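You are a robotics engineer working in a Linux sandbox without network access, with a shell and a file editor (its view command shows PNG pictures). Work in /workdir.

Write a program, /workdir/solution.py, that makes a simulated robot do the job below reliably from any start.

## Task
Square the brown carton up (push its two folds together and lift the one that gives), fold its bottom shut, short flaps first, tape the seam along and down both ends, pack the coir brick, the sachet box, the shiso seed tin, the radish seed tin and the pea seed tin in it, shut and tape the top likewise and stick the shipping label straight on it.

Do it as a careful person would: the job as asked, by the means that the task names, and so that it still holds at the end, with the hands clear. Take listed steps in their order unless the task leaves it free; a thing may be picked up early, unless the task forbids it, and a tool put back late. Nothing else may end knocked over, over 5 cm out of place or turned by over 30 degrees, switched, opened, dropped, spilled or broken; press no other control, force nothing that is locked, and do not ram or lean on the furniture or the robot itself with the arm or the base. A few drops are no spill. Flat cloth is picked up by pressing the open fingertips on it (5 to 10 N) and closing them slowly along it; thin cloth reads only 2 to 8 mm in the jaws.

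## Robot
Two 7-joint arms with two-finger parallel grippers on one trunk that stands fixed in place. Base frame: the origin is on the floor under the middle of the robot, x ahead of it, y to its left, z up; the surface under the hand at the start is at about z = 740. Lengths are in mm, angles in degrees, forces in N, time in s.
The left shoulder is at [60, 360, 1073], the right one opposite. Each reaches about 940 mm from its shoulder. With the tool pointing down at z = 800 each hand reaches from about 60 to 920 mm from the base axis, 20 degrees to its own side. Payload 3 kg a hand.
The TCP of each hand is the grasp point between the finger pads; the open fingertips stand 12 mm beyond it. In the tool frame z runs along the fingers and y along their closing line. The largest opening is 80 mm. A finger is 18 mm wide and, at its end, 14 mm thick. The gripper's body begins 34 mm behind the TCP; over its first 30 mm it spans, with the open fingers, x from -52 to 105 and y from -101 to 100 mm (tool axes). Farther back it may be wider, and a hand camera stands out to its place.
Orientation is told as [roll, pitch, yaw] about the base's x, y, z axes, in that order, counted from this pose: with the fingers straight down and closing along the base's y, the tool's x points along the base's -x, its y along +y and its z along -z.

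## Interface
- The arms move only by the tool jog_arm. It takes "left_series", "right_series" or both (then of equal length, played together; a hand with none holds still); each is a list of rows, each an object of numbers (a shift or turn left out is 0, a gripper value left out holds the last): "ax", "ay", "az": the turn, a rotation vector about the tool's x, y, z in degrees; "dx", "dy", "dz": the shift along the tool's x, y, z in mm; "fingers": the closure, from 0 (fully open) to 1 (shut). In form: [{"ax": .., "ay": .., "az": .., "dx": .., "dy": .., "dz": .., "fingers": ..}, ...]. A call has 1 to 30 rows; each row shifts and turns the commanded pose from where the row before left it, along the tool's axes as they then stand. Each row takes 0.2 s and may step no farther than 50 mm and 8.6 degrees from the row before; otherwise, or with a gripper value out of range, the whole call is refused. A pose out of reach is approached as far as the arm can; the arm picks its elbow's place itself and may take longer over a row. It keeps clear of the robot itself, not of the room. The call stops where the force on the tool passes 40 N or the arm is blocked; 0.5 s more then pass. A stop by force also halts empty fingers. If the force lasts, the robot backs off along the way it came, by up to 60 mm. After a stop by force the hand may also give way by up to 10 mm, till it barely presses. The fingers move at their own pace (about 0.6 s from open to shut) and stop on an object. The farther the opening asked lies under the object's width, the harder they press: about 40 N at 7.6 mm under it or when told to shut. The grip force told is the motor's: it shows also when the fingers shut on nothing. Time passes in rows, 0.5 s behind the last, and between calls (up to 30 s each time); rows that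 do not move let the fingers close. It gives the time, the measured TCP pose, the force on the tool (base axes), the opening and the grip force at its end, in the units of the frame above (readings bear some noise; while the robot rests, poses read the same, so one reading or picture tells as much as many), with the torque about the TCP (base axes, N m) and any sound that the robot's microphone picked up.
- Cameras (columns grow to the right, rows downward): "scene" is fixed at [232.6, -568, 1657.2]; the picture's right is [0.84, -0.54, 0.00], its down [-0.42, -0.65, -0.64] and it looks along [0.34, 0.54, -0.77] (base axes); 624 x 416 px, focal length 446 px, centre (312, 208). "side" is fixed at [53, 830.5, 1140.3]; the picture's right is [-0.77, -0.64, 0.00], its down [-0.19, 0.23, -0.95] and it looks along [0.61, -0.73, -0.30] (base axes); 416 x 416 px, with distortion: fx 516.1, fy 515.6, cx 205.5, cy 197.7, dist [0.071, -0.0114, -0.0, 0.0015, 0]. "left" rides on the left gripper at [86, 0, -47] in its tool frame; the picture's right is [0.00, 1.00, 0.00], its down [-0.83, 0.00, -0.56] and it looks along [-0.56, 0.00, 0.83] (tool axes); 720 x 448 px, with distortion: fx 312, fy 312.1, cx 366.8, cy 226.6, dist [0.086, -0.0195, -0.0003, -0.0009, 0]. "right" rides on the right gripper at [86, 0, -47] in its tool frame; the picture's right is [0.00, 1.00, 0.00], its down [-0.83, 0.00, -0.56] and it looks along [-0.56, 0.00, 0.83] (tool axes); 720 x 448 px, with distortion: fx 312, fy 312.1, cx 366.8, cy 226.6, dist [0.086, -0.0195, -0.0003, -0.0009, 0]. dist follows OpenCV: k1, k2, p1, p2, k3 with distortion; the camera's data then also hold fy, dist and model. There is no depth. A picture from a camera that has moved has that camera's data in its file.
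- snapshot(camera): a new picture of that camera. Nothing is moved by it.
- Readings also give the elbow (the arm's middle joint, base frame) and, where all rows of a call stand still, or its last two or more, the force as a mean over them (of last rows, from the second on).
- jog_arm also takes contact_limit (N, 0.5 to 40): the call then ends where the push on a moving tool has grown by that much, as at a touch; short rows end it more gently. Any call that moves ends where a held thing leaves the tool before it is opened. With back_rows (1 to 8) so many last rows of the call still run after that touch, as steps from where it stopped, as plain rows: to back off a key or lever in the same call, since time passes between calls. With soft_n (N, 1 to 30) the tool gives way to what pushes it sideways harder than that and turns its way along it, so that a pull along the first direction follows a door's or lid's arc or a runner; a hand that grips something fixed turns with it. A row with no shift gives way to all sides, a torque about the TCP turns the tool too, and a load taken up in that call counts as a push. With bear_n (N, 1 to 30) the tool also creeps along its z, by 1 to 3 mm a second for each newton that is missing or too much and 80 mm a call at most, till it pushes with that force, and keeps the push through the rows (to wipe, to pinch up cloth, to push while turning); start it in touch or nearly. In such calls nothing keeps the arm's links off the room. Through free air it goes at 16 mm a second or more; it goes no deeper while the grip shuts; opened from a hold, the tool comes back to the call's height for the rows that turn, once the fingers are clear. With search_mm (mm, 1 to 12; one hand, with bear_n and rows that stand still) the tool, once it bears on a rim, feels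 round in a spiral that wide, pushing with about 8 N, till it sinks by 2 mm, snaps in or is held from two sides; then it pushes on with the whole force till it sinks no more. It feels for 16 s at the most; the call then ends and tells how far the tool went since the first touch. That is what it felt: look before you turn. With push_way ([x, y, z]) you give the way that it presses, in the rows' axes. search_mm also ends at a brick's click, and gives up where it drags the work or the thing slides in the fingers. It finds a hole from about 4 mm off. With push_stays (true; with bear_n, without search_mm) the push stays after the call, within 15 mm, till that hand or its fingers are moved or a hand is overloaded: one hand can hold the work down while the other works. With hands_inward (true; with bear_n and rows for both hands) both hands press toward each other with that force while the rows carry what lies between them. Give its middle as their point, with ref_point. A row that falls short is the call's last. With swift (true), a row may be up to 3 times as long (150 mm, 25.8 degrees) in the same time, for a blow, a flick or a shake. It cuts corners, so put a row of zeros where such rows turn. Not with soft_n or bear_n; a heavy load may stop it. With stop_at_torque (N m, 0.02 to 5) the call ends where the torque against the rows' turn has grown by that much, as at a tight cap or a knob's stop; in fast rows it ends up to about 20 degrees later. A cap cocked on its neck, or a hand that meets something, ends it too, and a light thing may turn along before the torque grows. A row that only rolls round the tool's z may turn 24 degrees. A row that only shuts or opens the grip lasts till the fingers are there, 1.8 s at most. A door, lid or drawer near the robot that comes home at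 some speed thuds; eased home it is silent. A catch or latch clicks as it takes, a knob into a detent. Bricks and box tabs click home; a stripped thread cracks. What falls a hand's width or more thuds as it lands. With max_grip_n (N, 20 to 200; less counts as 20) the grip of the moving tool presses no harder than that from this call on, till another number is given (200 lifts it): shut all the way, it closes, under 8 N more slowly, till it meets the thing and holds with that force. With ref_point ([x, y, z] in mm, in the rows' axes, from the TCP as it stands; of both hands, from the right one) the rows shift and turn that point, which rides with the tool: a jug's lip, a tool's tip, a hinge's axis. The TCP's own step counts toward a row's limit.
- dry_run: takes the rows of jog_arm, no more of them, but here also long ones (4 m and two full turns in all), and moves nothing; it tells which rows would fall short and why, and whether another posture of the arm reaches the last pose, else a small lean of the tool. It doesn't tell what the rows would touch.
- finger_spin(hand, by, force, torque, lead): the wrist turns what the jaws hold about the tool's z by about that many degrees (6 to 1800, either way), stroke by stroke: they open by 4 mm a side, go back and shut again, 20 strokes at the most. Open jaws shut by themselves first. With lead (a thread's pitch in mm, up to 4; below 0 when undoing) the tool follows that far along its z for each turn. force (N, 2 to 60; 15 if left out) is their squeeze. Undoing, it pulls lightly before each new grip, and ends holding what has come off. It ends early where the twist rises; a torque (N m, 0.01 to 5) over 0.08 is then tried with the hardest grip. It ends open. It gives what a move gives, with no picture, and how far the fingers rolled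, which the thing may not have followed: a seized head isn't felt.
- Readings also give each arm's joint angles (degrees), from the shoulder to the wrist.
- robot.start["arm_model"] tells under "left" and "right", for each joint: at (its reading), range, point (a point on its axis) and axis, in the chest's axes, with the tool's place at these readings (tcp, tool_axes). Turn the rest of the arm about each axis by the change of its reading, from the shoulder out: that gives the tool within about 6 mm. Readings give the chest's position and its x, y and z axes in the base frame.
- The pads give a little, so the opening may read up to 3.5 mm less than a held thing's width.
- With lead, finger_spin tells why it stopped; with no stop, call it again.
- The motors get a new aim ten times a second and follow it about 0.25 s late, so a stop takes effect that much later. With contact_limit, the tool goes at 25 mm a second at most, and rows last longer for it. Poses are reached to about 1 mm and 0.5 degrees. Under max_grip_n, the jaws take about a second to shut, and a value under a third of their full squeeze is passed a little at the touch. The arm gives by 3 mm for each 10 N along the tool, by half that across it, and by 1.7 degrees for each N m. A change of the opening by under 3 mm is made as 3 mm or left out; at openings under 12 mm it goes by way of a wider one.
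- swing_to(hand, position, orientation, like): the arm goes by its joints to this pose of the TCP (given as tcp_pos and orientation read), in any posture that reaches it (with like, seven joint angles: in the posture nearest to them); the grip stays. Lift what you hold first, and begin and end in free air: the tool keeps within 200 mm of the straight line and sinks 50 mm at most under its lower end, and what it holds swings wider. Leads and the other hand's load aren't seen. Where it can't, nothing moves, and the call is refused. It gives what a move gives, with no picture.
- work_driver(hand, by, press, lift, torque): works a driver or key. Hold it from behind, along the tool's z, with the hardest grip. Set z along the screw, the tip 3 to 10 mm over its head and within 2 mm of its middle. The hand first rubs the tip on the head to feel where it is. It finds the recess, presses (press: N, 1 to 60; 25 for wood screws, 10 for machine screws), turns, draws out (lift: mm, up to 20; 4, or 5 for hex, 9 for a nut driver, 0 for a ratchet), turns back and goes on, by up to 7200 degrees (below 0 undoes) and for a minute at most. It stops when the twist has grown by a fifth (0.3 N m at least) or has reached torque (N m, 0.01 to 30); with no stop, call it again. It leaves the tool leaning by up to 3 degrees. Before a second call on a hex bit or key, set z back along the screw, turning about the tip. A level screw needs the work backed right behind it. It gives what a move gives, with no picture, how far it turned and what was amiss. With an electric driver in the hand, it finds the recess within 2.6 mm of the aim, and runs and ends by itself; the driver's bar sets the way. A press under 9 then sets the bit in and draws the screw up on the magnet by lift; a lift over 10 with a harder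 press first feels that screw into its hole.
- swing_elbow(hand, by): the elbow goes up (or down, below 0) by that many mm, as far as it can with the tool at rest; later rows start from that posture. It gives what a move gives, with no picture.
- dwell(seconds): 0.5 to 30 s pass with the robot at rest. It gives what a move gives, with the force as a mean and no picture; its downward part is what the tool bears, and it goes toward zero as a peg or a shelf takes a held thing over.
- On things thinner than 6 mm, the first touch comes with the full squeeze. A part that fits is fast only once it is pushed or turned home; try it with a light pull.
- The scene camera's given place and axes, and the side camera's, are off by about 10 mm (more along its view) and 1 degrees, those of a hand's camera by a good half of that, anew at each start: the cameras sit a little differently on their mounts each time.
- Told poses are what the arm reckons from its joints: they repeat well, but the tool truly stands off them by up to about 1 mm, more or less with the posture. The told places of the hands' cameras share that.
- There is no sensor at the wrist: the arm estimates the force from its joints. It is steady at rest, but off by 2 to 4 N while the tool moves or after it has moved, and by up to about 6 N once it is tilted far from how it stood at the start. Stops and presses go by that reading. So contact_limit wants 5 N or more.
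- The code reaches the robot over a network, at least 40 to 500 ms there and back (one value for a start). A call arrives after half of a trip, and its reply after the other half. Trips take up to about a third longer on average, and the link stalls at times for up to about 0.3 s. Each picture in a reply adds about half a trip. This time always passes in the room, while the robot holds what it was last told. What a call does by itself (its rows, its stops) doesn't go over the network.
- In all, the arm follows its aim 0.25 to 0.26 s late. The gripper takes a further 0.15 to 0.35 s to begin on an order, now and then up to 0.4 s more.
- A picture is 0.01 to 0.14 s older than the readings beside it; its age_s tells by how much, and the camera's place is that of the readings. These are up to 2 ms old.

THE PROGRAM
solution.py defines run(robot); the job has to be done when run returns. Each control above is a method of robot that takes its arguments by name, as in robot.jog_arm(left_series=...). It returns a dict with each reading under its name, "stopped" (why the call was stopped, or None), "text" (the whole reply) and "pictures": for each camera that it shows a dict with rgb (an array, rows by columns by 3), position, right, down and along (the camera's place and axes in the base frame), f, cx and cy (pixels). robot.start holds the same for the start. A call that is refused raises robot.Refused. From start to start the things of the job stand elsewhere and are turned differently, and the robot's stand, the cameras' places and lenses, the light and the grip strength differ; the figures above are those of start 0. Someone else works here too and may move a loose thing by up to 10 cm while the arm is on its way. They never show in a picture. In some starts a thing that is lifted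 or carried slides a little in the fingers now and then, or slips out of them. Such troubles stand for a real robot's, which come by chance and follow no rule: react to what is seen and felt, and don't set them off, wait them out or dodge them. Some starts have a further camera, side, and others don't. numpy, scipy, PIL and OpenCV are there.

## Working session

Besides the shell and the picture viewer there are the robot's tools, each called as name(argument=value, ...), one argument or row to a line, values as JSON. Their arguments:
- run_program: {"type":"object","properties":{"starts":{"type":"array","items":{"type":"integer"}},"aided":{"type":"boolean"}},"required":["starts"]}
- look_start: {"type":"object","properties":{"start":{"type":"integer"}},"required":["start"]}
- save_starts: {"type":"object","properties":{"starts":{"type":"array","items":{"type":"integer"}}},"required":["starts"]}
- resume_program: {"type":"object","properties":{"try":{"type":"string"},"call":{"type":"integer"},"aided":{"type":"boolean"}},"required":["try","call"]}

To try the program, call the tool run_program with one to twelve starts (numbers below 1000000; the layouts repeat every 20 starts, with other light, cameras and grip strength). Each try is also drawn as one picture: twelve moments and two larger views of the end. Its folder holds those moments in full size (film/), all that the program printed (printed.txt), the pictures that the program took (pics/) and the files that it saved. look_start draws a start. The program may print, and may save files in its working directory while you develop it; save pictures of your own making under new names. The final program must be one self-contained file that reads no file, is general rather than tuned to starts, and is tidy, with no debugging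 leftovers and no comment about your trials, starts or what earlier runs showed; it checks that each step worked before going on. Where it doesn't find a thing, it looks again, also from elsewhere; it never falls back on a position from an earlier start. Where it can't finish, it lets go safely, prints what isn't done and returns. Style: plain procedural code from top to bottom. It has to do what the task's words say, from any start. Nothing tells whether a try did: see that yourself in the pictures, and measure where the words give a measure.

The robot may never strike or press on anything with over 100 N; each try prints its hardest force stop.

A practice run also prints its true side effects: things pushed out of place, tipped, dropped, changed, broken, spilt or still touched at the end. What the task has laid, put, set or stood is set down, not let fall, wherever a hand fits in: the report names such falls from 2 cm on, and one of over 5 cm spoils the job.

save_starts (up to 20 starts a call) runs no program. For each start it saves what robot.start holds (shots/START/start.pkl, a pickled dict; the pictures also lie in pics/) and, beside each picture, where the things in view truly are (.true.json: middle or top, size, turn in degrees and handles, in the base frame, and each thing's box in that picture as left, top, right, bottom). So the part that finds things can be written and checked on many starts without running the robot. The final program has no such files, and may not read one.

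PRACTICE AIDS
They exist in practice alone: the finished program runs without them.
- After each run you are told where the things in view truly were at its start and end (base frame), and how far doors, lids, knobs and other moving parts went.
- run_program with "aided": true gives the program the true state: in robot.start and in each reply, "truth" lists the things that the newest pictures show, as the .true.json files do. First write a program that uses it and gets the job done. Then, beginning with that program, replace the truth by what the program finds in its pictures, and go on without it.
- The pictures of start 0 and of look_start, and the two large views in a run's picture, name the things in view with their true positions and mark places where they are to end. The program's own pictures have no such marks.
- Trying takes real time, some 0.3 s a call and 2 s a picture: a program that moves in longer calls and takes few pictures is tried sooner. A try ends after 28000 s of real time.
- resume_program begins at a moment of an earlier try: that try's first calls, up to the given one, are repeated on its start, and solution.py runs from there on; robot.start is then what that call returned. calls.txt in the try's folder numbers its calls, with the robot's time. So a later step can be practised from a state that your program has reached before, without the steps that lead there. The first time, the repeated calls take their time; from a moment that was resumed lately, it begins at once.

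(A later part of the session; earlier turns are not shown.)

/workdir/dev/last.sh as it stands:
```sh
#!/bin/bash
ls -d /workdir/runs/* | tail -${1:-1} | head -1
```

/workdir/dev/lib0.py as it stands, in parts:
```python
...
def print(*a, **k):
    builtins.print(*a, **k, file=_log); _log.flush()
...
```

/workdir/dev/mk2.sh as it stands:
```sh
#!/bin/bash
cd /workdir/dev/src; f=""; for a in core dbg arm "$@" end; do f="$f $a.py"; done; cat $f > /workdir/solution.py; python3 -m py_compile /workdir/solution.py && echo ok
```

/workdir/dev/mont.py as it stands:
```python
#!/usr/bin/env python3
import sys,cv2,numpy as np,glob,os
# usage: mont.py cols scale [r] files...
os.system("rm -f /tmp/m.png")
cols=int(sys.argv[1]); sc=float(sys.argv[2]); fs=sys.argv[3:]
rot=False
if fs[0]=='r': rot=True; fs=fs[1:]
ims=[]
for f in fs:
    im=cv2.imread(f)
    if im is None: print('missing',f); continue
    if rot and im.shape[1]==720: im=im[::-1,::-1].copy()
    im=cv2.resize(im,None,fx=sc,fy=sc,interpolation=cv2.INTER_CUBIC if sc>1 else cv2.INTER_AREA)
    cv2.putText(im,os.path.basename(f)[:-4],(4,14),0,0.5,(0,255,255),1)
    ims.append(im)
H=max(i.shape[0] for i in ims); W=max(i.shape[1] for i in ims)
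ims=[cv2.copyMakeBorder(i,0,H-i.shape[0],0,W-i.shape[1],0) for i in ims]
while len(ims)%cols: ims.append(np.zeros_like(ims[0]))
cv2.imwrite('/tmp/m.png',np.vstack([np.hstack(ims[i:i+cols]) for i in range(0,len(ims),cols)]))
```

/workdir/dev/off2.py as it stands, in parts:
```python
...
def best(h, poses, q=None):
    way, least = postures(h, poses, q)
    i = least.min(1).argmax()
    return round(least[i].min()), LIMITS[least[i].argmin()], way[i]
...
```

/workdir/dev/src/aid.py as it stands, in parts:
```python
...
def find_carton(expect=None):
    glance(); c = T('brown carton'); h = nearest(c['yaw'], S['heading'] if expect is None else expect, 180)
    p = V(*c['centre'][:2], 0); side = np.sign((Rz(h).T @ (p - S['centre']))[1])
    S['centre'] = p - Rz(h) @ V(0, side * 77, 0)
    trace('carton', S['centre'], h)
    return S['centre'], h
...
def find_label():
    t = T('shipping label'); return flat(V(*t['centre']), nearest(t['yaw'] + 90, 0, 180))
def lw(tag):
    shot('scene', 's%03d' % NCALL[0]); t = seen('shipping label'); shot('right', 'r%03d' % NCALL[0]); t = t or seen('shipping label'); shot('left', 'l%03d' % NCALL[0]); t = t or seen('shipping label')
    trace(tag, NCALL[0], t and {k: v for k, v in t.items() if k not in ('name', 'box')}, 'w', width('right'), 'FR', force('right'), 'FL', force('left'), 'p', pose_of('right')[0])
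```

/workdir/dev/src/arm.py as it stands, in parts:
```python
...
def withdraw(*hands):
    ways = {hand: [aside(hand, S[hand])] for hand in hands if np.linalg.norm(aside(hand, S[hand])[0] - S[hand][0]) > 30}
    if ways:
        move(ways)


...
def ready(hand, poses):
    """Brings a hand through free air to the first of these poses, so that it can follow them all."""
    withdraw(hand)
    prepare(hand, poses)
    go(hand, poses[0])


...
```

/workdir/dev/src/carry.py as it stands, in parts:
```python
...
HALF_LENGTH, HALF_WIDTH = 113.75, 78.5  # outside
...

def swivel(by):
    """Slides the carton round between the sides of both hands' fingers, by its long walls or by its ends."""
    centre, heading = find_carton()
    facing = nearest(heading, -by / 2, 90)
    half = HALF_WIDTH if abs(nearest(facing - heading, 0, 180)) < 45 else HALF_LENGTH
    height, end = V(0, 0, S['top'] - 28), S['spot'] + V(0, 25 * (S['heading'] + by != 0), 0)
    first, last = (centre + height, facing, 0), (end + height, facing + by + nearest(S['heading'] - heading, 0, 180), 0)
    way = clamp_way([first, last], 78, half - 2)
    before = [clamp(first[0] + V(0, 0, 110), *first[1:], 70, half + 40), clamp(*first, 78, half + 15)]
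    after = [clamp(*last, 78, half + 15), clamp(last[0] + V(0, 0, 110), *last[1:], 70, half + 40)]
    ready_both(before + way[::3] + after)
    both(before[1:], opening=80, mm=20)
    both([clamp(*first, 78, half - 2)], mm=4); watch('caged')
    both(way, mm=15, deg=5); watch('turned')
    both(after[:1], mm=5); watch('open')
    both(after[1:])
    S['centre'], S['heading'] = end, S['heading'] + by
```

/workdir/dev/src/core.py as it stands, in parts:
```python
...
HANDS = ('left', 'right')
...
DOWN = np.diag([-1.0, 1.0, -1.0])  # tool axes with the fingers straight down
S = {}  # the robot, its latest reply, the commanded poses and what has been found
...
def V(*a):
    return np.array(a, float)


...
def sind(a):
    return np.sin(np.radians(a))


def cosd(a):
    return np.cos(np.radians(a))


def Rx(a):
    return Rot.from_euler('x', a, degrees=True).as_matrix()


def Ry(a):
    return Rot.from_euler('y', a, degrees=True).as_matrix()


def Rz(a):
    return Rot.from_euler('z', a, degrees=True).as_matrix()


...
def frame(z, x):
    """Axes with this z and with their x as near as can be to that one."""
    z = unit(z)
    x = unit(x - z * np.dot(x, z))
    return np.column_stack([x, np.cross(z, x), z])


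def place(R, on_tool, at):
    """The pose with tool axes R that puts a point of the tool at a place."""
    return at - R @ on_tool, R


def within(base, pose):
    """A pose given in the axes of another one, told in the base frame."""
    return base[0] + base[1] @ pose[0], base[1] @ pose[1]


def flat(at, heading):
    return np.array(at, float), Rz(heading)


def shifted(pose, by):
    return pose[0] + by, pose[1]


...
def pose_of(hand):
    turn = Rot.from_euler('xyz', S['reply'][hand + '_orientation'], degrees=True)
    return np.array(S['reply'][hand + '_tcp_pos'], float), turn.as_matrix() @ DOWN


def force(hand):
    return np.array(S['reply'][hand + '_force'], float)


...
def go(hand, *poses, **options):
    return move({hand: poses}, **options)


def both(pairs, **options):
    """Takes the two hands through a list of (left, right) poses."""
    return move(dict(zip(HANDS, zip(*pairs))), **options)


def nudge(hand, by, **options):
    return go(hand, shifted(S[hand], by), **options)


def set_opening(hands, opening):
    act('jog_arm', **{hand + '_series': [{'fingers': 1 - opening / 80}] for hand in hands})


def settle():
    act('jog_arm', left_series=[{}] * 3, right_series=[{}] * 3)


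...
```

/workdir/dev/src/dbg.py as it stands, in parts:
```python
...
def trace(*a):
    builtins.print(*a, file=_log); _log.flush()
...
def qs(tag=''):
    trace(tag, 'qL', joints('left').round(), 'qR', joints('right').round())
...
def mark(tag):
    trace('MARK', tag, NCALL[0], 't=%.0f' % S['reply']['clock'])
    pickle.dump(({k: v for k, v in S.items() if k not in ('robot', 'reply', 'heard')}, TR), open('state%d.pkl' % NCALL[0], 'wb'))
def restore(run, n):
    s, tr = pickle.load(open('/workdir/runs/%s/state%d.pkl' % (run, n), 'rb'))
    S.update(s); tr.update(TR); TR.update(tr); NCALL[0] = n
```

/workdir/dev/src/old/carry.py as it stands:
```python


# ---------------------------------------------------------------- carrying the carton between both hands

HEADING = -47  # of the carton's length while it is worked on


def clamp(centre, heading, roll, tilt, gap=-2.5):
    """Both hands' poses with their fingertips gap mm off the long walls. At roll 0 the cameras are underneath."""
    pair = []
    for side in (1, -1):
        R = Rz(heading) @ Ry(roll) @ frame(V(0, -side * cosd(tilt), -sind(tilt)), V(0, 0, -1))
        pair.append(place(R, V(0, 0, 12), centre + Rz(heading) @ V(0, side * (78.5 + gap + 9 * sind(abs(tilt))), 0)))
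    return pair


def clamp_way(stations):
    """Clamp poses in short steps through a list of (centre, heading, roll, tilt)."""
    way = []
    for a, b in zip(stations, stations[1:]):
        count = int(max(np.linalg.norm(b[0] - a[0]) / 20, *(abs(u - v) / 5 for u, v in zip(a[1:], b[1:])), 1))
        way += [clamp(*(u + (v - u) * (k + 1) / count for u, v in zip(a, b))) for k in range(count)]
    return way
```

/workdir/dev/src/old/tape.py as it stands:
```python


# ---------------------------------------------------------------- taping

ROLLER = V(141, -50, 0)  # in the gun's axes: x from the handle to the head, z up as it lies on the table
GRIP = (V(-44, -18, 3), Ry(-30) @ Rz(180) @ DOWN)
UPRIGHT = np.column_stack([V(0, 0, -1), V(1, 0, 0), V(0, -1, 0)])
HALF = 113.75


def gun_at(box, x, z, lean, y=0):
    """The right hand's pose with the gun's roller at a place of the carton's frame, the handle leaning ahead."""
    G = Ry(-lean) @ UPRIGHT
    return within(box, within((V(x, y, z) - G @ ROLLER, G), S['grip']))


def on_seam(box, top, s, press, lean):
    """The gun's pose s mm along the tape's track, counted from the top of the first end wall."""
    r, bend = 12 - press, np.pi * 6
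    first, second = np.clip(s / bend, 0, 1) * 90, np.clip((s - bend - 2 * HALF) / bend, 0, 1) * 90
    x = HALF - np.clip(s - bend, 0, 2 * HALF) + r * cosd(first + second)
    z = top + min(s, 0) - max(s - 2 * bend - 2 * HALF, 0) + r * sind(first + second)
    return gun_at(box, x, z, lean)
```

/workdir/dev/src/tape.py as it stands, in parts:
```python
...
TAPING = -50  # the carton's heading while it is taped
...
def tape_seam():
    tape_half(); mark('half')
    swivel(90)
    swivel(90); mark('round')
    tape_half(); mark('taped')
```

resume_program(
  try="082_start16",
  call=833,
  aided=true,
)

```text
start 16: the program ran to its end; ended at 1505 s after 92 calls; force stops 0; side effects: none; picture: runs/084_start16/film.png
truly, at the start (base frame, mm): brown carton middle [560.0, 105.0, 742.0], turned -90.0 degrees; coir brick middle [514.0, 429.0, 763.0], turned 44.0 degrees; brown carton inside top [515.0, 105.0, 818.0], turned -90.0 degrees; sachet box middle [606.0, 323.0, 761.0], turned 37.0 degrees; shiso seed tin middle [691.0, 368.0, 766.0], turned 33.0 degrees; radish seed tin middle [631.0, 438.0, 766.0], turned 43.0 degrees; pea seed tin middle [571.0, 507.0, 766.0], turned 53.0 degrees; shipping label middle [622.0, -400.0, 815.0], turned -90.0 degrees; brown carton back bottom flap middle [471.0, -45.0, 751.0], turned to 0.0 degrees (shut 90.0, open 0.0); brown carton right bottom flap middle [475.0, -80.0, 744.0], turned to -0.0 degrees (shut 90.0, open 0.0); brown carton back wall middle [560.0, -45.0, 751.0], turned to 178.0 degrees (shut 90.0, open 0.0); brown carton right wall middle [560.0, -80.0, 744.0], turned to 2.0 degrees (shut 90.0, open 0.0); picking board middle [595.0, 406.0, 743.0], turned 41.0 degrees; brown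 carton back top flap middle [649.0, -45.0, 751.0], turned to 0.0 degrees (shut 90.0, open 0.0); brown carton right top flap middle [645.0, -80.0, 744.0], turned to -0.0 degrees (shut 90.0, open 0.0); brown carton front bottom flap middle [471.0, 105.0, 742.0], turned to 0.0 degrees (shut 90.0, open 0.0)
truly, at the end (base frame, mm): brown carton middle [475.0, -45.0, 792.0], turned 127.0 degrees; shipping label middle [509.0, -25.0, 845.0], turned -143.0 degrees; brown carton back top flap middle [566.0, 26.0, 843.0], turned to 90.1 degrees (shut 90.0, open 0.0); brown carton back wall middle [596.0, 49.0, 792.0], turned to 91.0 degrees (shut 90.0, open 0.0); brown carton right top flap middle [492.0, 61.0, 838.0], turned to 91.7 degrees (shut 90.0, open 0.0); brown carton front top flap middle [505.0, -22.0, 843.0], turned to 90.2 degrees (shut 90.0, open 0.0); brown carton right wall middle [469.0, 92.0, 792.0], turned to 89.0 degrees (shut 90.0, open 0.0); brown carton back bottom flap middle [566.0, 26.0, 742.0], turned to 90.0 degrees (shut 90.0, open 0.0); brown carton left top flap middle [579.0, -58.0, 839.0], turned to 89.9 degrees (shut 90.0, open 0.0); brown carton left wall middle [602.0, -88.0, 792.0], turned to 89.0 degrees (shut 90.0, open 0.0); picking board middle [595.0, 406.0, 743.0], turned 41.0 degrees; white t-shirt middle [926.0, 230.0, 782.0], its own corners (two of the hem, then the upper outer ends) [[803.0, 228.0, 744.0], [941.0, 250.0, 741.0], [834.0, 105.0, 742.0], [853.0, 292.0, 741.0]], the middle of its top edge [1055.0, 201.0, 744.0], 13% lying open; red tape gun middle [590.0, -234.0, 769.0], turned 1.0 degrees; carton leaflet middle [885.0, -190.0, 873.0], turned -90.0 degrees
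truly, parts that move: brown carton back bottom flap turns from 90 (shut) to 0 (open) degrees: 0 at the start, 0 to 90 on the way, 90 at the end; brown carton right bottom flap turns from 90 (shut) to 0 (open) degrees: -0 at the start, -0 to -0 on the way, -0 at the end; brown carton back wall turns from 90 (shut) to 0 (open) degrees: 178 at the start, 91 to 178 on the way, 91 at the end; brown carton right wall turns from 90 (shut) to 0 (open) degrees: 2 at the start, 2 to 89 on the way, 89 at the end; brown carton back top flap turns from 90 (shut) to 0 (open) degrees: 0 at the start, 0 to 90.3 on the way, 90.1 at the end; brown carton right top flap turns from 90 (shut) to 0 (open) degrees: -0 at the start, -0 to 91.7 on the way, 91.7 at the end; brown carton front bottom flap turns from 90 (shut) to 0 (open) degrees: 0 at the start, 0 to 0 on the way, 0 at the end; brown carton front top flap turns from 90 (shut) to 0 (open) degrees: 90.3 at the start, 90.2 to 90.3 on the way, 90.2 at the end
```

```bash
cd $(/workdir/dev/last.sh); grep -v "swung" log.txt | sed "s/'size': \[76.0, 100.0, 0.0\], //" | cut -c1-250 | tail -40; python3 /workdir/dev/mont.py 4 0.55 $(ls l[89]*.png | tail -12)
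```

```text
ready left direct 26/q2
carton [536.5   1.3   0. ] -53.0
ready right direct -67/q7
   best 30/q4
   plan 15 1 37
 qL [-46.  74.  60.  95.  25.  79.  58.] qR [  2.  -1. -21. 144.  86.  47. -13.]
at 851 {'centre': [622.0, -400.0, 815.0], 'yaw': -90.0, 'tilt': 0, 'foot_top_z': [814.0, 816.0]} w 44.0 FR [-0.7  0.   2.4] FL [-1.   0.1 -0.7] p [ 578.9 -405.3  828.5]
pinched 856 {'centre': [629.0, -400.0, 821.0], 'yaw': -90.0, 'tilt': 0, 'foot_top_z': [815.0, 827.0]} w 4.3 FR [-7.6  2.4 10.4] FL [-0.9 -0.1 -0.6] p [ 577.5 -406.1  832. ]
up 861 {'centre': [617.0, -401.0, 928.0], 'yaw': -90.0, 'tilt': 52, 'foot_top_z': [889.0, 967.0]} w 0.3 FR [-0.3  1.9  0.9] FL [-2.  -0.7 -1.5] p [ 580.8 -406.7  970.6]
MARK up 861 t=1440
ready right direct -83/q5
   best 21/q4
   plan 14 1 25
 qL [-46.  74.  59.  95.  25.  79.  58.] qR [ -10.   -3.   55.  136.  -82.   39. -120.]
over 872 {'centre': [524.0, -42.0, 980.0], 'yaw': -143.0, 'tilt': 53, 'foot_top_z': [941.0, 1018.0]} w 0.3 FR [0.1 1.1 2. ] FL [-1.2 -1.1 -1. ] p [ 497.2  -17.2 1022.8]
near 876 {'centre': [523.0, -43.0, 890.0], 'yaw': -143.0, 'tilt': 53, 'foot_top_z': [851.0, 929.0]} w 0.3 FR [0.9 2.9 0.2] FL [-1.2 -1.3 -0.8] p [497.1 -17.6 933.1]
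lay 880 {'centre': [524.0, -44.0, 882.0], 'yaw': -143.0, 'tilt': 50, 'foot_top_z': [844.0, 919.0]} w 0.3 FR [1.  1.9 1.4] FL [-1.2 -1.  -0.6] p [497.  -17.6 923.9]
lay 884 {'centre': [522.0, -41.0, 878.0], 'yaw': -143.0, 'tilt': 43, 'foot_top_z': [844.0, 912.0]} w 0.3 FR [0.4 1.5 0.4] FL [-1.2 -0.9 -0.4] p [492.1 -11.2 916.3]
lay 888 {'centre': [519.0, -37.0, 874.0], 'yaw': -143.0, 'tilt': 36, 'foot_top_z': [844.0, 904.0]} w 0.3 FR [1.2 1.8 0.6] FL [-1.1 -1.1 -0.5] p [488.5  -5.3 908.4]
lay 892 {'centre': [517.0, -35.0, 870.0], 'yaw': -143.0, 'tilt': 29, 'foot_top_z': [844.0, 896.0]} w 0.3 FR [0.6 1.3 1.3] FL [-1.  -1.  -0.5] p [484.3  -1.1 900. ]
lay 896 {'centre': [515.0, -32.0, 866.0], 'yaw': -143.0, 'tilt': 24, 'foot_top_z': [844.0, 888.0]} w 0.3 FR [0.  2.7 0.7] FL [-1.2 -1.1 -0.6] p [481.2   2.5 892.2]
lay 900 {'centre': [512.0, -29.0, 863.0], 'yaw': -143.0, 'tilt': 17, 'foot_top_z': [845.0, 881.0]} w 0.3 FR [-0.1  0.9  7.4] FL [-1.2 -1.2 -0.5] p [478.4   6.3 885.3]
MARK laid 900 t=1480
open 905 {'centre': [511.0, -27.0, 860.0], 'yaw': -143.0, 'tilt': 24, 'foot_top_z': [845.0, 876.0]} w 14.3 FR [0.6 0.7 1.8] FL [-1.1 -1.1 -0.4] p [478.6   6.2 885.1]
8 909 {'centre': [511.0, -27.0, 860.0], 'yaw': -143.0, 'tilt': 19, 'foot_top_z': [845.0, 875.0]} w 14.3 FR [ 1.6  0.8 -0.5] FL [-1.2 -0.9 -0.5] p [472.7   6.8 888. ]
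16 913 {'centre': [509.0, -25.0, 845.0], 'yaw': -143.0, 'tilt': 0, 'foot_top_z': [845.0, 845.0]} w 14.3 FR [ 1.1  1.  -0.9] FL [-1.4 -0.4 -0.7] p [466.5   7.7 892.6]
30 917 {'centre': [509.0, -25.0, 845.0], 'yaw': -143.0, 'tilt': 0, 'foot_top_z': [845.0, 845.0]} w 14.3 FR [ 1.3  1.7 -0.6] FL [-1.  -0.7 -0.5] p [454.7   9.3 900.4]
50 921 {'centre': [509.0, -25.0, 845.0], 'yaw': -143.0, 'tilt': 0, 'foot_top_z': [845.0, 845.0]} w 14.3 FR [0.9 0.6 0.2] FL [-0.7 -0.3 -0.6] p [438.9  11.5 912.2]
off 925 {'centre': [509.0, -25.0, 845.0], 'yaw': -143.0, 'tilt': 0, 'foot_top_z': [845.0, 845.0]} w 14.3 FR [ 0.2  2.  -0.6] FL [-1.  -1.  -0.7] p [ 438.3   12.2 1012.4]
MARK off 925 t=1503
(array([507.7, -20.3, 847. ]), array([[ 0.6,  0.8,  0. ],
       [-0.8,  0.6,  0. ],
       [ 0. ,  0. ,  1. ]]))
```

View /tmp/m.png

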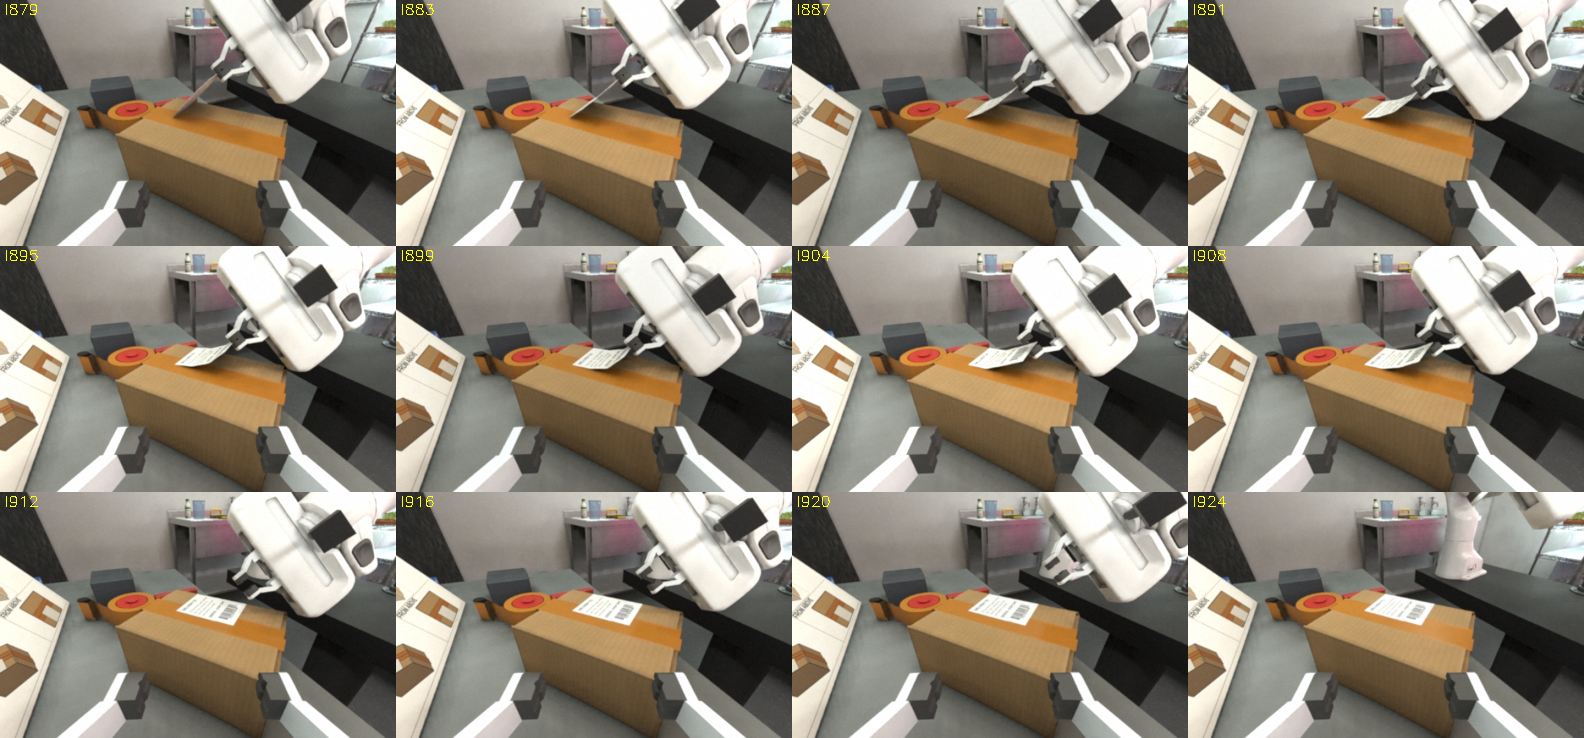

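```bash
cd /workdir/dev/src; cat > label.py <<'E'


# ---------------------------------------------------------------- labelling

def pinch(label, along, up, back=0):
    """The right hand's pose with its fingertips to either side of a label's near end, which slopes up toward the hand."""
    R = Ry(45) @ Rz(35) @ frame(V(1, 0, 0), V(0, 1, 0))
    return within(label, place(R, V(0, 0, 12 + back), V(along, 0, up)))


def peel_label():
    label = find_label()
    take = [pinch(label, -36, 120, 40), pinch(label, -36, 12, 40), pinch(label, -36, 8), pinch(label, -31, 16), pinch(label, -31, 150)]
    ready('right', take); qs()
    go('right', take[1], opening=44)
    go('right', take[2], mm=8); lw('at')
    set_opening(['right'], 13); lw('half')
    go('right', take[3], mm=2); lw('lifted')
    set_opening(['right'], 0); settle(); lw('pinched')
    go('right', pinch(label, -31, 70), mm=4)
    go('right', take[4]); lw('up'); mark('up')


def lay_label(box):
    """Sets the label's free end on the carton, lowers the rest and draws the fingers off it."""
    patch = within(box, flat(V(0, -34, S['top']), 0))
    lay = [pinch(patch, 50 - 87 * cosd(slope), 87 * sind(slope), back) for slope, back in ((53, 0), (46, 0), (39, 0), (32, 0), (27, 0), (27, 40))]
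    ready('right', [shifted(lay[0], V(0, 0, 100))] + lay); qs(); lw('over')
    go('right', shifted(lay[0], V(0, 0, 10)), mm=20)
    go('right', *lay[:-1], mm=3); lw('laid')
    set_opening(['right'], 14)
    go('right', lay[-1], mm=3); lw('back')
    nudge('right', V(0, 0, 100))
    withdraw('right'); lw('off')
    return patch


def press_label(label):
    """Dabs the label all over with the left hand's fingertips."""
    def dab(along, up):
        return within(label, place(DOWN, V(0, 0, 12), V(along, 0, up)))
    ready('left', [dab(0, 100), dab(-40, 0), dab(40, 0)])
    for opening in (36, 0):
        go('left', dab(0, 25), opening=opening, mm=15)
        for along in (0, 20, 40, -20, -40):
            go('left', dab(along, 8), dab(along, -5), dab(along, -5), dab(along, -5), mm=5); trace('dab', force('left'), pose_of('left')[0])
            go('left', dab(along, 8), mm=7)
    go('left', dab(0, 120)); lw('pressed')
E
cat > t9.py <<'E'
def trial():
    restore('082_start16', 833)
    box = flat(*find_carton(TAPING))
    peel_label()
    press_label(lay_label(box))
    withdraw(*HANDS)
E
python3 - <<'E'
s=open('carry.py').read()
s=s.replace("both(before[1:], opening=80, mm=20)","both(before[1:], opening=80 if half == HALF_WIDTH else 56, mm=20)")
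open('carry.py','w').write(s)
E
../mk2.sh square carry flaps tape pack label aid t9
```

```text
ok
```

resume_program(
  try="082_start16",
  call=833,
  aided=true,
)

```text
start 16: the program ran to its end; ended at 1456 s after 45 calls; force stops 1, the hardest at 45 N; side effects: kit label is still touched; picture: runs/085_start16/film.png
truly, at the start (base frame, mm): brown carton middle [560.0, 105.0, 742.0], turned -90.0 degrees; coir brick middle [514.0, 429.0, 763.0], turned 44.0 degrees; brown carton inside top [515.0, 105.0, 818.0], turned -90.0 degrees; sachet box middle [606.0, 323.0, 761.0], turned 37.0 degrees; shiso seed tin middle [691.0, 368.0, 766.0], turned 33.0 degrees; radish seed tin middle [631.0, 438.0, 766.0], turned 43.0 degrees; pea seed tin middle [571.0, 507.0, 766.0], turned 53.0 degrees; shipping label middle [622.0, -400.0, 815.0], turned -90.0 degrees; brown carton back bottom flap middle [471.0, -45.0, 751.0], turned to 0.0 degrees (shut 90.0, open 0.0); brown carton right bottom flap middle [475.0, -80.0, 744.0], turned to -0.0 degrees (shut 90.0, open 0.0); brown carton back wall middle [560.0, -45.0, 751.0], turned to 178.0 degrees (shut 90.0, open 0.0); brown carton right wall middle [560.0, -80.0, 744.0], turned to 2.0 degrees (shut 90.0, open 0.0); picking board middle [595.0, 406.0, 743.0], turned 41.0 degrees; brown carton back top flap middle [649.0, -45.0, 751.0], turned to 0.0 degrees (shut 90.0, open 0.0); brown carton right top flap middle [645.0, -80.0, 744.0], turned to -0.0 degrees (shut 90.0, open 0.0); brown carton front bottom flap middle [471.0, 105.0, 742.0], turned to 0.0 degrees (shut 90.0, open 0.0)
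truly, at the end (base frame, mm): brown carton middle [475.0, -45.0, 792.0], turned 127.0 degrees; shipping label middle [528.0, -96.0, 982.0], turned -143.0 degrees; brown carton right top flap middle [492.0, 61.0, 838.0], turned to 91.7 degrees (shut 90.0, open 0.0); brown carton back top flap middle [566.0, 26.0, 843.0], turned to 90.3 degrees (shut 90.0, open 0.0); brown carton front top flap middle [505.0, -22.0, 843.0], turned to 90.3 degrees (shut 90.0, open 0.0); brown carton left top flap middle [579.0, -58.0, 839.0], turned to 90.2 degrees (shut 90.0, open 0.0); brown carton right wall middle [469.0, 92.0, 792.0], turned to 89.0 degrees (shut 90.0, open 0.0); brown carton back wall middle [597.0, 49.0, 792.0], turned to 91.0 degrees (shut 90.0, open 0.0); brown carton left wall middle [602.0, -88.0, 792.0], turned to 89.0 degrees (shut 90.0, open 0.0); red tape gun middle [590.0, -234.0, 769.0], turned 1.0 degrees; picking board middle [595.0, 406.0, 743.0], turned 41.0 degrees; label feeder middle [655.0, -400.0, 777.0], turned -90.0 degrees; carton leaflet middle [885.0, -190.0, 873.0], turned -90.0 degrees
truly, parts that move: brown carton back bottom flap turns from 90 (shut) to 0 (open) degrees: 0 at the start, 0 to 0 on the way, 0 at the end; brown carton right bottom flap turns from 90 (shut) to 0 (open) degrees: -0 at the start, -0 to -0 on the way, -0 at the end; brown carton back wall turns from 90 (shut) to 0 (open) degrees: 178 at the start, 91 to 178 on the way, 91 at the end; brown carton right wall turns from 90 (shut) to 0 (open) degrees: 2 at the start, 2 to 89 on the way, 89 at the end; brown carton back top flap turns from 90 (shut) to 0 (open) degrees: 0 at the start, 0 to 90.3 on the way, 90.3 at the end; brown carton right top flap turns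 from 90 (shut) to 0 (open) degrees: -0 at the start, -0 to 91.7 on the way, 91.7 at the end; brown carton front bottom flap turns from 90 (shut) to 0 (open) degrees: 0 at the start, 0 to 0 on the way, 0 at the end; brown carton front top flap turns from 90 (shut) to 0 (open) degrees: 90.3 at the start, 90.3 to 90.3 on the way, 90.3 at the end
```

```bash
cd $(/workdir/dev/last.sh); grep -v "swung" log.txt | sed "s/'size': \[76.0, 100.0, 0.0\], //" | cut -c1-200 | tail -40; python3 /workdir/dev/mont.py 4 0.55 $(ls r[89]*.png | head -5) $(ls l[89]*.png | tail -1)
```

```text
carton [536.5   1.3   0. ] -53.0
ready right direct -67/q7
   best 30/q4
   plan 15 1 37
 qL [-47.  42.  87. 127. -53.  52.  17.] qR [ -1.  -1. -17. 144.  86.  46. -13.]
at 848 {'centre': [622.0, -400.0, 815.0], 'yaw': -90.0, 'tilt': 0, 'foot_top_z': [814.0, 816.0]} w 44.0 FR [-1.1  1.8  2.8] FL [-0.3  0.   0.6] p [ 579.6 -407.1  828.9]
half 852 {'centre': [631.0, -400.0, 817.0], 'yaw': -88.0, 'tilt': 1, 'foot_top_z': [815.0, 818.0]} w 13.0 FR [-0.1  1.7  3.2] FL [0.  0.3 0.3] p [ 579.6 -407.1  828.9]
lifted 856 {'centre': [632.0, -400.0, 822.0], 'yaw': -88.0, 'tilt': 8, 'foot_top_z': [815.0, 830.0]} w 13.0 FR [-0.9  2.   2.4] FL [-0.3  0.2 -0.2] p [ 584.6 -406.8  836.8]
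pinched 861 {'centre': [625.0, -401.0, 838.0], 'yaw': -89.0, 'tilt': 44, 'foot_top_z': [815.0, 861.0]} w 0.5 FR [1.3 2.5 9.5] FL [-0.5  0.3  0.1] p [ 586.3 -406.7  839.9]
up 866 {'centre': [618.0, -399.0, 929.0], 'yaw': -89.0, 'tilt': 52, 'foot_top_z': [890.0, 969.0]} w 0.3 FR [-0.1  2.1  1.8] FL [-0.4  0.1  0.1] p [ 584.3 -406.4  970.7]
MARK up 866 t=1437
ready right direct -84/q5
   best 15/q4
   plan 9 1 25
   #874 t=1454 ['stops so far: 1, the hardest at 45 N', 'stopped in row 6 (left hand): the force on the tool passed its limit at 45 N (the readings are from after the stop) (hand on the other arm); th
    ~~~~~^^^^^^^^^^^^^^^^^^^^^^^^^^^^^^^^^^^^^^^^^^^^^^^^
  File "solution.py", line 408, in ready
    go(hand, poses[0])
    ~~^^^^^^^^^^^^^^^^
  File "solution.py", line 157, in go
    return move({hand: poses}, **options)
  File "solution.py", line 150, in move
    raise Trouble(reply['stopped'] or 'a hand fell short of its aim')
<run_path>.Trouble: stopped in row 6 (left hand): the force on the tool passed its limit at 45 N (the readings are from after the stop) (hand on the other arm); the commanded pose is now the measured 

TROUBLE stopped in row 6 (left hand): the force on the tool passed its limit at 45 N (the readings are from after the stop) (hand on the other arm); the commanded pose is now the measured one
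 qL [-51.  44.  88. 129. -53.  49.  15.] qR [ -14.  -11.   50.  143.  -85.   28. -117.]
 #874 t=1454 c=[475.0, -45.0, 792.0] yaw 127.0 tilt 90 [89.0] baT=90 frT=90 leT=90 riT=92 | FL[ 2.8  3.1 -2.9] FR[ 2.1  5.5 -0.4]
left [522.   52.5 976.9] [-2.8, -12.9, -52.0]
right [ 504.4  -71.9 1021.4] [49.6, 26.1, -118.6]
```

View /tmp/m.png

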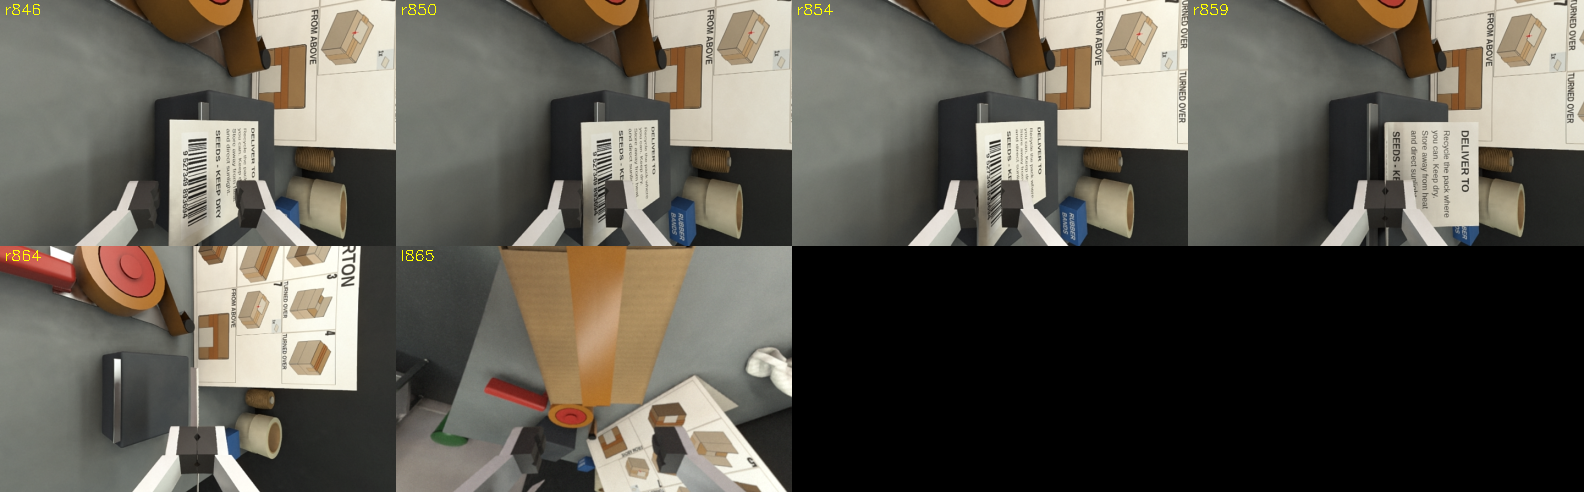

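```bash
cd /workdir/dev/src; python3 - <<'E'
s=open('label.py').read()
a=s.index("    take = ["); b=s.index("def lay_label")
s=s[:a]+'''    take = [pinch(label, -31, 120, 40), pinch(label, -31, -1, 40), pinch(label, -31, -1), pinch(label, -29, 22), pinch(label, -29, 150)]
    withdraw(*HANDS)
    ready('right', take); qs()
    go('right', take[1], opening=34)
    go('right', take[2], mm=8); lw('at')
    go('right', take[3], mm=3); lw('lifted')
    set_opening(['right'], 0); settle(); lw('pinched')
    go('right', pinch(label, -29, 70), mm=5)
    go('right', take[4]); lw('up'); mark('up')


'''+s[b:]
s=s.replace("50 - 87 * cosd(slope), 87 * sind(slope)","50 - 85 * cosd(slope), 85 * sind(slope) - 2").replace("(27, 0), (27, 40)","(28, 0), (28, 40)")
open('label.py','w').write(s)
E
../mk2.sh square carry flaps tape pack label aid t9
```

```text
ok
```

resume_program(
  try="082_start16",
  call=833,
  aided=true,
)

```text
start 16: the program ran to its end; ended at 1533 s after 85 calls; force stops 0; side effects: kit label is still touched; picture: runs/086_start16/film.png
truly, at the start (base frame, mm): brown carton middle [560.0, 105.0, 742.0], turned -90.0 degrees; coir brick middle [514.0, 429.0, 763.0], turned 44.0 degrees; brown carton inside top [515.0, 105.0, 818.0], turned -90.0 degrees; sachet box middle [606.0, 323.0, 761.0], turned 37.0 degrees; shiso seed tin middle [691.0, 368.0, 766.0], turned 33.0 degrees; radish seed tin middle [631.0, 438.0, 766.0], turned 43.0 degrees; pea seed tin middle [571.0, 507.0, 766.0], turned 53.0 degrees; shipping label middle [622.0, -400.0, 815.0], turned -90.0 degrees; brown carton back bottom flap middle [471.0, -45.0, 751.0], turned to 0.0 degrees (shut 90.0, open 0.0); brown carton right bottom flap middle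 [475.0, -80.0, 744.0], turned to -0.0 degrees (shut 90.0, open 0.0); brown carton back wall middle [560.0, -45.0, 751.0], turned to 178.0 degrees (shut 90.0, open 0.0); brown carton right wall middle [560.0, -80.0, 744.0], turned to 2.0 degrees (shut 90.0, open 0.0); picking board middle [595.0, 406.0, 743.0], turned 41.0 degrees; brown carton back top flap middle [649.0, -45.0, 751.0], turned to 0.0 degrees (shut 90.0, open 0.0); brown carton right top flap middle [645.0, -80.0, 744.0], turned to -0.0 degrees (shut 90.0, open 0.0); brown carton front bottom flap middle [471.0, 105.0, 742.0], turned to 0.0 degrees (shut 90.0, open 0.0)
truly, at the end (base frame, mm): brown carton middle [475.0, -45.0, 792.0], turned 127.0 degrees; shipping label middle [461.0, -238.0, 976.0], turned -99.0 degrees; brown carton right top flap middle [492.0, 61.0, 838.0], turned to 91.7 degrees (shut 90.0, open 0.0); brown carton right wall middle [469.0, 91.0, 792.0], turned to 89.0 degrees (shut 90.0, open 0.0); brown carton front top flap middle [505.0, -23.0, 843.0], turned to 90.3 degrees (shut 90.0, open 0.0); brown carton left top flap middle [579.0, -58.0, 839.0], turned to 90.0 degrees (shut 90.0, open 0.0); brown carton back top flap middle [566.0, 26.0, 843.0], turned to 90.1 degrees (shut 90.0, open 0.0); red tape gun middle [590.0, -234.0, 769.0], turned 1.0 degrees; brown carton left wall middle [603.0, -88.0, 792.0], turned to 89.0 degrees (shut 90.0, open 0.0); brown carton back wall middle [597.0, 48.0, 792.0], turned to 91.0 degrees (shut 90.0, open 0.0); picking board middle [595.0, 406.0, 743.0], turned 41.0 degrees; label feeder middle [655.0, -400.0, 777.0], turned -90.0 degrees
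truly, parts that move: brown carton back bottom flap turns from 90 (shut) to 0 (open) degrees: 0 at the start, 0 to 0 on the way, 0 at the end; brown carton right bottom flap turns from 90 (shut) to 0 (open) degrees: -0 at the start, -0 to -0 on the way, -0 at the end; brown carton back wall turns from 90 (shut) to 0 (open) degrees: 178 at the start, 91 to 178 on the way, 91 at the end; brown carton right wall turns from 90 (shut) to 0 (open) degrees: 2 at the start, 2 to 89 on the way, 89 at the end; brown carton back top flap turns from 90 (shut) to 0 (open) degrees: 0 at the start, 0 to 90.3 on the way, 90.1 at the end; brown carton right top flap turns from 90 (shut) to 0 (open) degrees: -0 at the start, -0 to 91.7 on the way, 91.7 at the end; brown carton front bottom flap turns from 90 (shut) to 0 (open) degrees: 0 at the start, 0 to 0 on the way, 0 at the end; brown carton front top flap turns from 90 (shut) to 0 (open) degrees: 90.3 at the start, 90.3 to 90.3 on the way, 90.3 at the end
```

```bash
cd $(/workdir/dev/last.sh); grep -v "swung" log.txt | sed "s/'size': \[76.0, 100.0, 0.0\], //" | cut -c1-200 | tail -40; python3 /workdir/dev/mont.py 4 0.55 $(ls r[89]*.png | head -3) $(ls l[89]*.png | tail -1)
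```

```text
carton [536.5   1.3   0. ] -53.0
ready right direct -68/q7
   best 31/q4
   plan 15 1 37
 qL [-90.  54. 108. 140. -52.  63.  -2.] qR [ -2.  -0. -17. 143.  86.  47. -13.]
at 849 {'centre': [622.0, -400.0, 815.0], 'yaw': -90.0, 'tilt': 0, 'foot_top_z': [814.0, 816.0]} w 34.0 FR [-0.1  1.9  1.9] FL [0.  0.2 0.4] p [ 584.  -406.4  820.8]
lifted 853 {'centre': [624.0, -400.0, 823.0], 'yaw': -90.0, 'tilt': 0, 'foot_top_z': [815.0, 831.0]} w 34.0 FR [0.2 1.4 2.7] FL [-0.2  0.1  0.1] p [ 585.6 -406.5  844. ]
pinched 858 {'centre': [631.0, -400.0, 829.0], 'yaw': -90.0, 'tilt': 7, 'foot_top_z': [815.0, 843.0]} w 0.3 FR [-0.2  1.   1.7] FL [-0.1  0.3  0.1] p [ 586.  -406.6  843.9]
up 863 {'centre': [618.0, -399.0, 931.0], 'yaw': -90.0, 'tilt': 52, 'foot_top_z': [892.0, 970.0]} w 0.3 FR [-0.1  1.2  2.6] FL [0.1 0.  0.1] p [ 585.8 -406.8  971.9]
MARK up 863 t=1436
ready right direct -84/q5
   best 15/q4
   plan 9 1 25
 qL [-90.  54. 108. 140. -52.  63.  -2.] qR [ -11.   -2.   56.  136.  -83.   40. -120.]
over 874 {'centre': [523.0, -38.0, 981.0], 'yaw': -143.0, 'tilt': 52, 'foot_top_z': [942.0, 1020.0]} w 0.3 FR [-0.1  2.2 -0.1] FL [ 1.  -0.3  0.1] p [ 498.6  -16.7 1019.8]
laid 879 {'centre': [516.0, -28.0, 868.0], 'yaw': -143.0, 'tilt': 27, 'foot_top_z': [844.0, 892.0]} w 0.3 FR [-0.3  1.8  0.5] FL [ 1.4 -0.5  0.7] p [484.3   2.3 892. ]
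back 884 {'centre': [479.0, -15.0, 877.0], 'yaw': -139.0, 'tilt': 40, 'foot_top_z': [844.0, 910.0]} w 14.3 FR [0.8 2.1 0.9] FL [ 1.4 -0.8  0.8] p [451.3   6.9 914.8]
off 889 {'centre': [468.0, -244.0, 976.0], 'yaw': -56.0, 'tilt': 87, 'foot_top_z': [926.0, 1027.0]} w 14.3 FR [0.4 3.6 1.4] FL [ 0.8 -0.4  1.2] p [ 450.4 -248.7 1031.4]
ready left direct 35/q4
dab [-2.3  3.2 10.3] [509.7 -19.9 857.1]
dab [-1.   1.7  7.7] [522.2 -36.  857.3]
dab [-1.1  0.2  7.3] [534.  -52.8 857.2]
dab [ 1.5 -0.1  7.6] [498.   -4.5 857.2]
dab [-2.2  1.6  9.9] [485.7  11.8 857.3]
dab [-1.2  2.6  8. ] [509.9 -20.  857.2]
dab [-0.3  2.3  8.4] [522.1 -35.9 857.2]
dab [-0.5  1.4  6.2] [534.2 -52.5 857.3]
dab [-2.2  2.7  8.1] [498.1  -4.4 857.4]
dab [-2.   1.4  7.6] [486.1  11.5 857.2]
pressed 917 {'centre': [462.0, -239.0, 975.0], 'yaw': -113.0, 'tilt': 89, 'foot_top_z': [920.0, 1031.0]} w 14.3 FR [0.8 2.7 0.8] FL [-0.2  1.   1.2] p [ 450.5 -248.6 1030.2]
```

View /tmp/m.png

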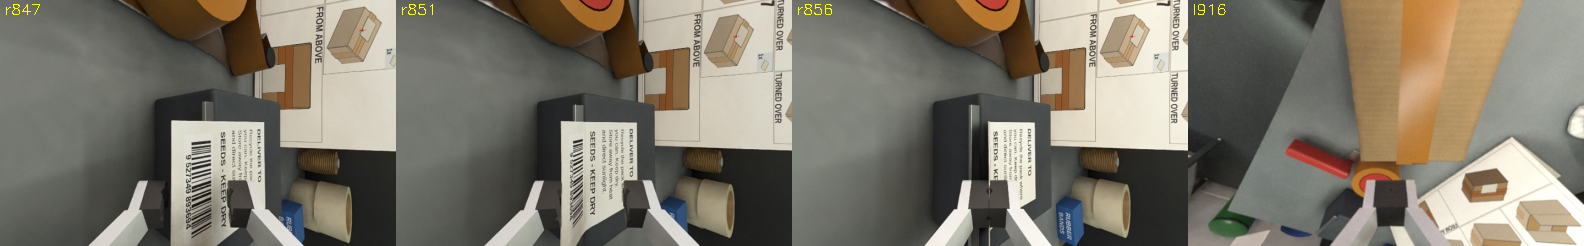

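```bash
cd /workdir/dev; cat > k19.py <<'E'
exec(open('off2.py').read())
from multiprocessing import Pool
def pinch(label, pitch, psi, along, up, back=0):
    R = Ry(pitch) @ Rz(psi) @ frame(V(1, 0, 0), V(0, 1, 0))
    return within(label, place(R, V(0, 0, 12 + back), V(along, -20, up)))
def job(psi):
    res = []
    for Lx, Ly in ((465,-400),(480,-470),(520,-550),(700,-362),(660,-520)):
        S['shelf']=Lx+45; spot=V(np.clip(560,Lx-70,Lx+15),Ly+455,847); S['centre']=spot
        out=[]
        for yaw in (-11,11):
            lab=flat(V(Lx,Ly,815),yaw)
            out.append(best('right',[pinch(lab,55,psi,-30,120,40),pinch(lab,55,psi,-30,2,40),pinch(lab,55,psi,-30,2),pinch(lab,35,psi,-30,30),pinch(lab,35,psi,-30,150)])[:2])
        for h in (-50,-25,0):
            lab=within(flat(spot,h),flat(V(0,-34,0),0))
            out.append(best('right',[pinch(lab,25,psi,-28,150),pinch(lab,20,psi,-36,25),pinch(lab,20,psi,-36,25,50),pinch(lab,20,psi,-36,150,50)])[:2])
        res.append(out)
    return psi, res
with Pool(2) as p:
    for psi, res in p.map(job, (60, 70)):
        for r in res: print(psi, ' '.join('%d/%s' % x for x in r))
E
OMP_NUM_THREADS=1 python3 k19.py
```

```text
60 14/q4 29/tb 24/q4 -1/q5 15/q5
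60 25/q4 29/tb 15/q4 -13/q5 18/q5
60 29/tb 29/tb 11/q5 -2/q5 20/q4
60 29/tb 29/tb 37/tb -13/q5 30/q5
60 29/tb 29/tb 17/q5 -2/q5 29/q4
70 19/tb 19/tb 20/q4 -15/q5 23/q4
70 19/tb 19/tb 13/ms -2/q5 18/q4
70 19/tb 19/tb 1/q5 9/q4 19/q4
70 19/tb 19/tb 18/q5 -3/q5 33/tb
70 19/tb 19/tb 0/q5 16/q5 29/q4
```

```bash
cd /workdir/dev/src; cat > label.py <<'E'


# ---------------------------------------------------------------- labelling

def pinch(label, slope, along, up, back=0):
    """The right hand's pose with its fingertips, from the side, over and under a label's near end, which slopes up to them."""
    R = Ry(slope) @ Rz(65) @ frame(V(1, 0, 0), V(0, 1, 0))
    return within(label, place(R, V(0, 0, 12 + back), V(along, -20, up)))


def dab(label, along, across, up, lean=0):
    return within(label, place(Rx(-lean) @ Rz(-90) @ DOWN, V(0, 0, 12), V(along, across, up + 9 * sind(lean))))


def peel_label():
    label = find_label()
    take = [pinch(label, 55, -30, 120, 45), pinch(label, 55, -30, 2, 45), pinch(label, 55, -30, 2), pinch(label, 35, -31, 29), pinch(label, 35, -31, 150)]
    withdraw(*HANDS)
    ready('right', take + [shifted(take[-1], V(0, 400, 0))]); qs()
    go('right', take[1], opening=42)
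    go('right', take[2], mm=8); lw('at')
    go('right', take[3], mm=3, deg=3); lw('lifted')
    set_opening(['right'], 0); settle(); lw('pinched')
    go('right', pinch(label, 35, -31, 70), mm=5)
    go('right', take[4]); lw('up'); mark('up')


def lay_label(box):
    """Lays the label on the carton, pins it there with the left hand and draws the right hand's fingers off it."""
    patch = within(box, flat(V(0, -34, S['top'] - 2), 0))
    lay = [pinch(patch, 22, 50 - np.sqrt(89 ** 2 - up ** 2), up) for up in (55, 45, 35, 26)]
    off = pinch(patch, 22, -35, 28, 45)
    ready('right', [shifted(lay[0], V(0, 0, 90))] + lay + [off]); qs(); lw('over')
    go('right', lay[0], mm=15)
    go('right', *lay[1:], mm=3); lw('laid')
    ready('left', [dab(patch, 30, 15, 120, 15), dab(patch, 30, 15, 0, 15)])
    go('left', dab(patch, 30, 15, 20, 15), opening=0, mm=20)
    go('left', dab(patch, 30, 15, -3.5, 15), mm=4); settle(); lw('pinned')
    set_opening(['right'], 13); lw('open')
    go('right', off, mm=3); lw('back')
    nudge('right', V(0, 0, 100))
    withdraw('right'); lw('off')
    go('left', dab(patch, 30, 15, 15, 15), mm=8)
    return patch


def press_label(label):
    """Dabs the label all over with the left hand's fingertips."""
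    for across in (22, 0, -22):
        go('left', *[dab(label, along, across, up) for along in (38, 13, -13, -38) for up in (9, -3, -3, -3, 9)], mm=13); trace(force('left'))
    go('left', dab(label, 0, 0, 120)); lw('pressed')
E
cat > t9.py <<'E'
def trial():
    restore('082_start16', 833)
    swivel(50, 25); mark('round')
    box = flat(*find_carton(0))
    peel_label()
    press_label(lay_label(box))
    withdraw(*HANDS)
E
python3 - <<'E'
s=open('carry.py').read()
s=s.replace("def swivel(by):","def swivel(by, aside):").replace("V(0, 25 * (S['heading'] + by != 0), 0)","V(0, aside, 0)")
open('carry.py','w').write(s)
s=open('tape.py').read()
s=s.replace("swivel(90)","swivel(90, 25)")
open('tape.py','w').write(s)
E
../mk2.sh square carry flaps tape pack label aid t9
```

```text
ok
```

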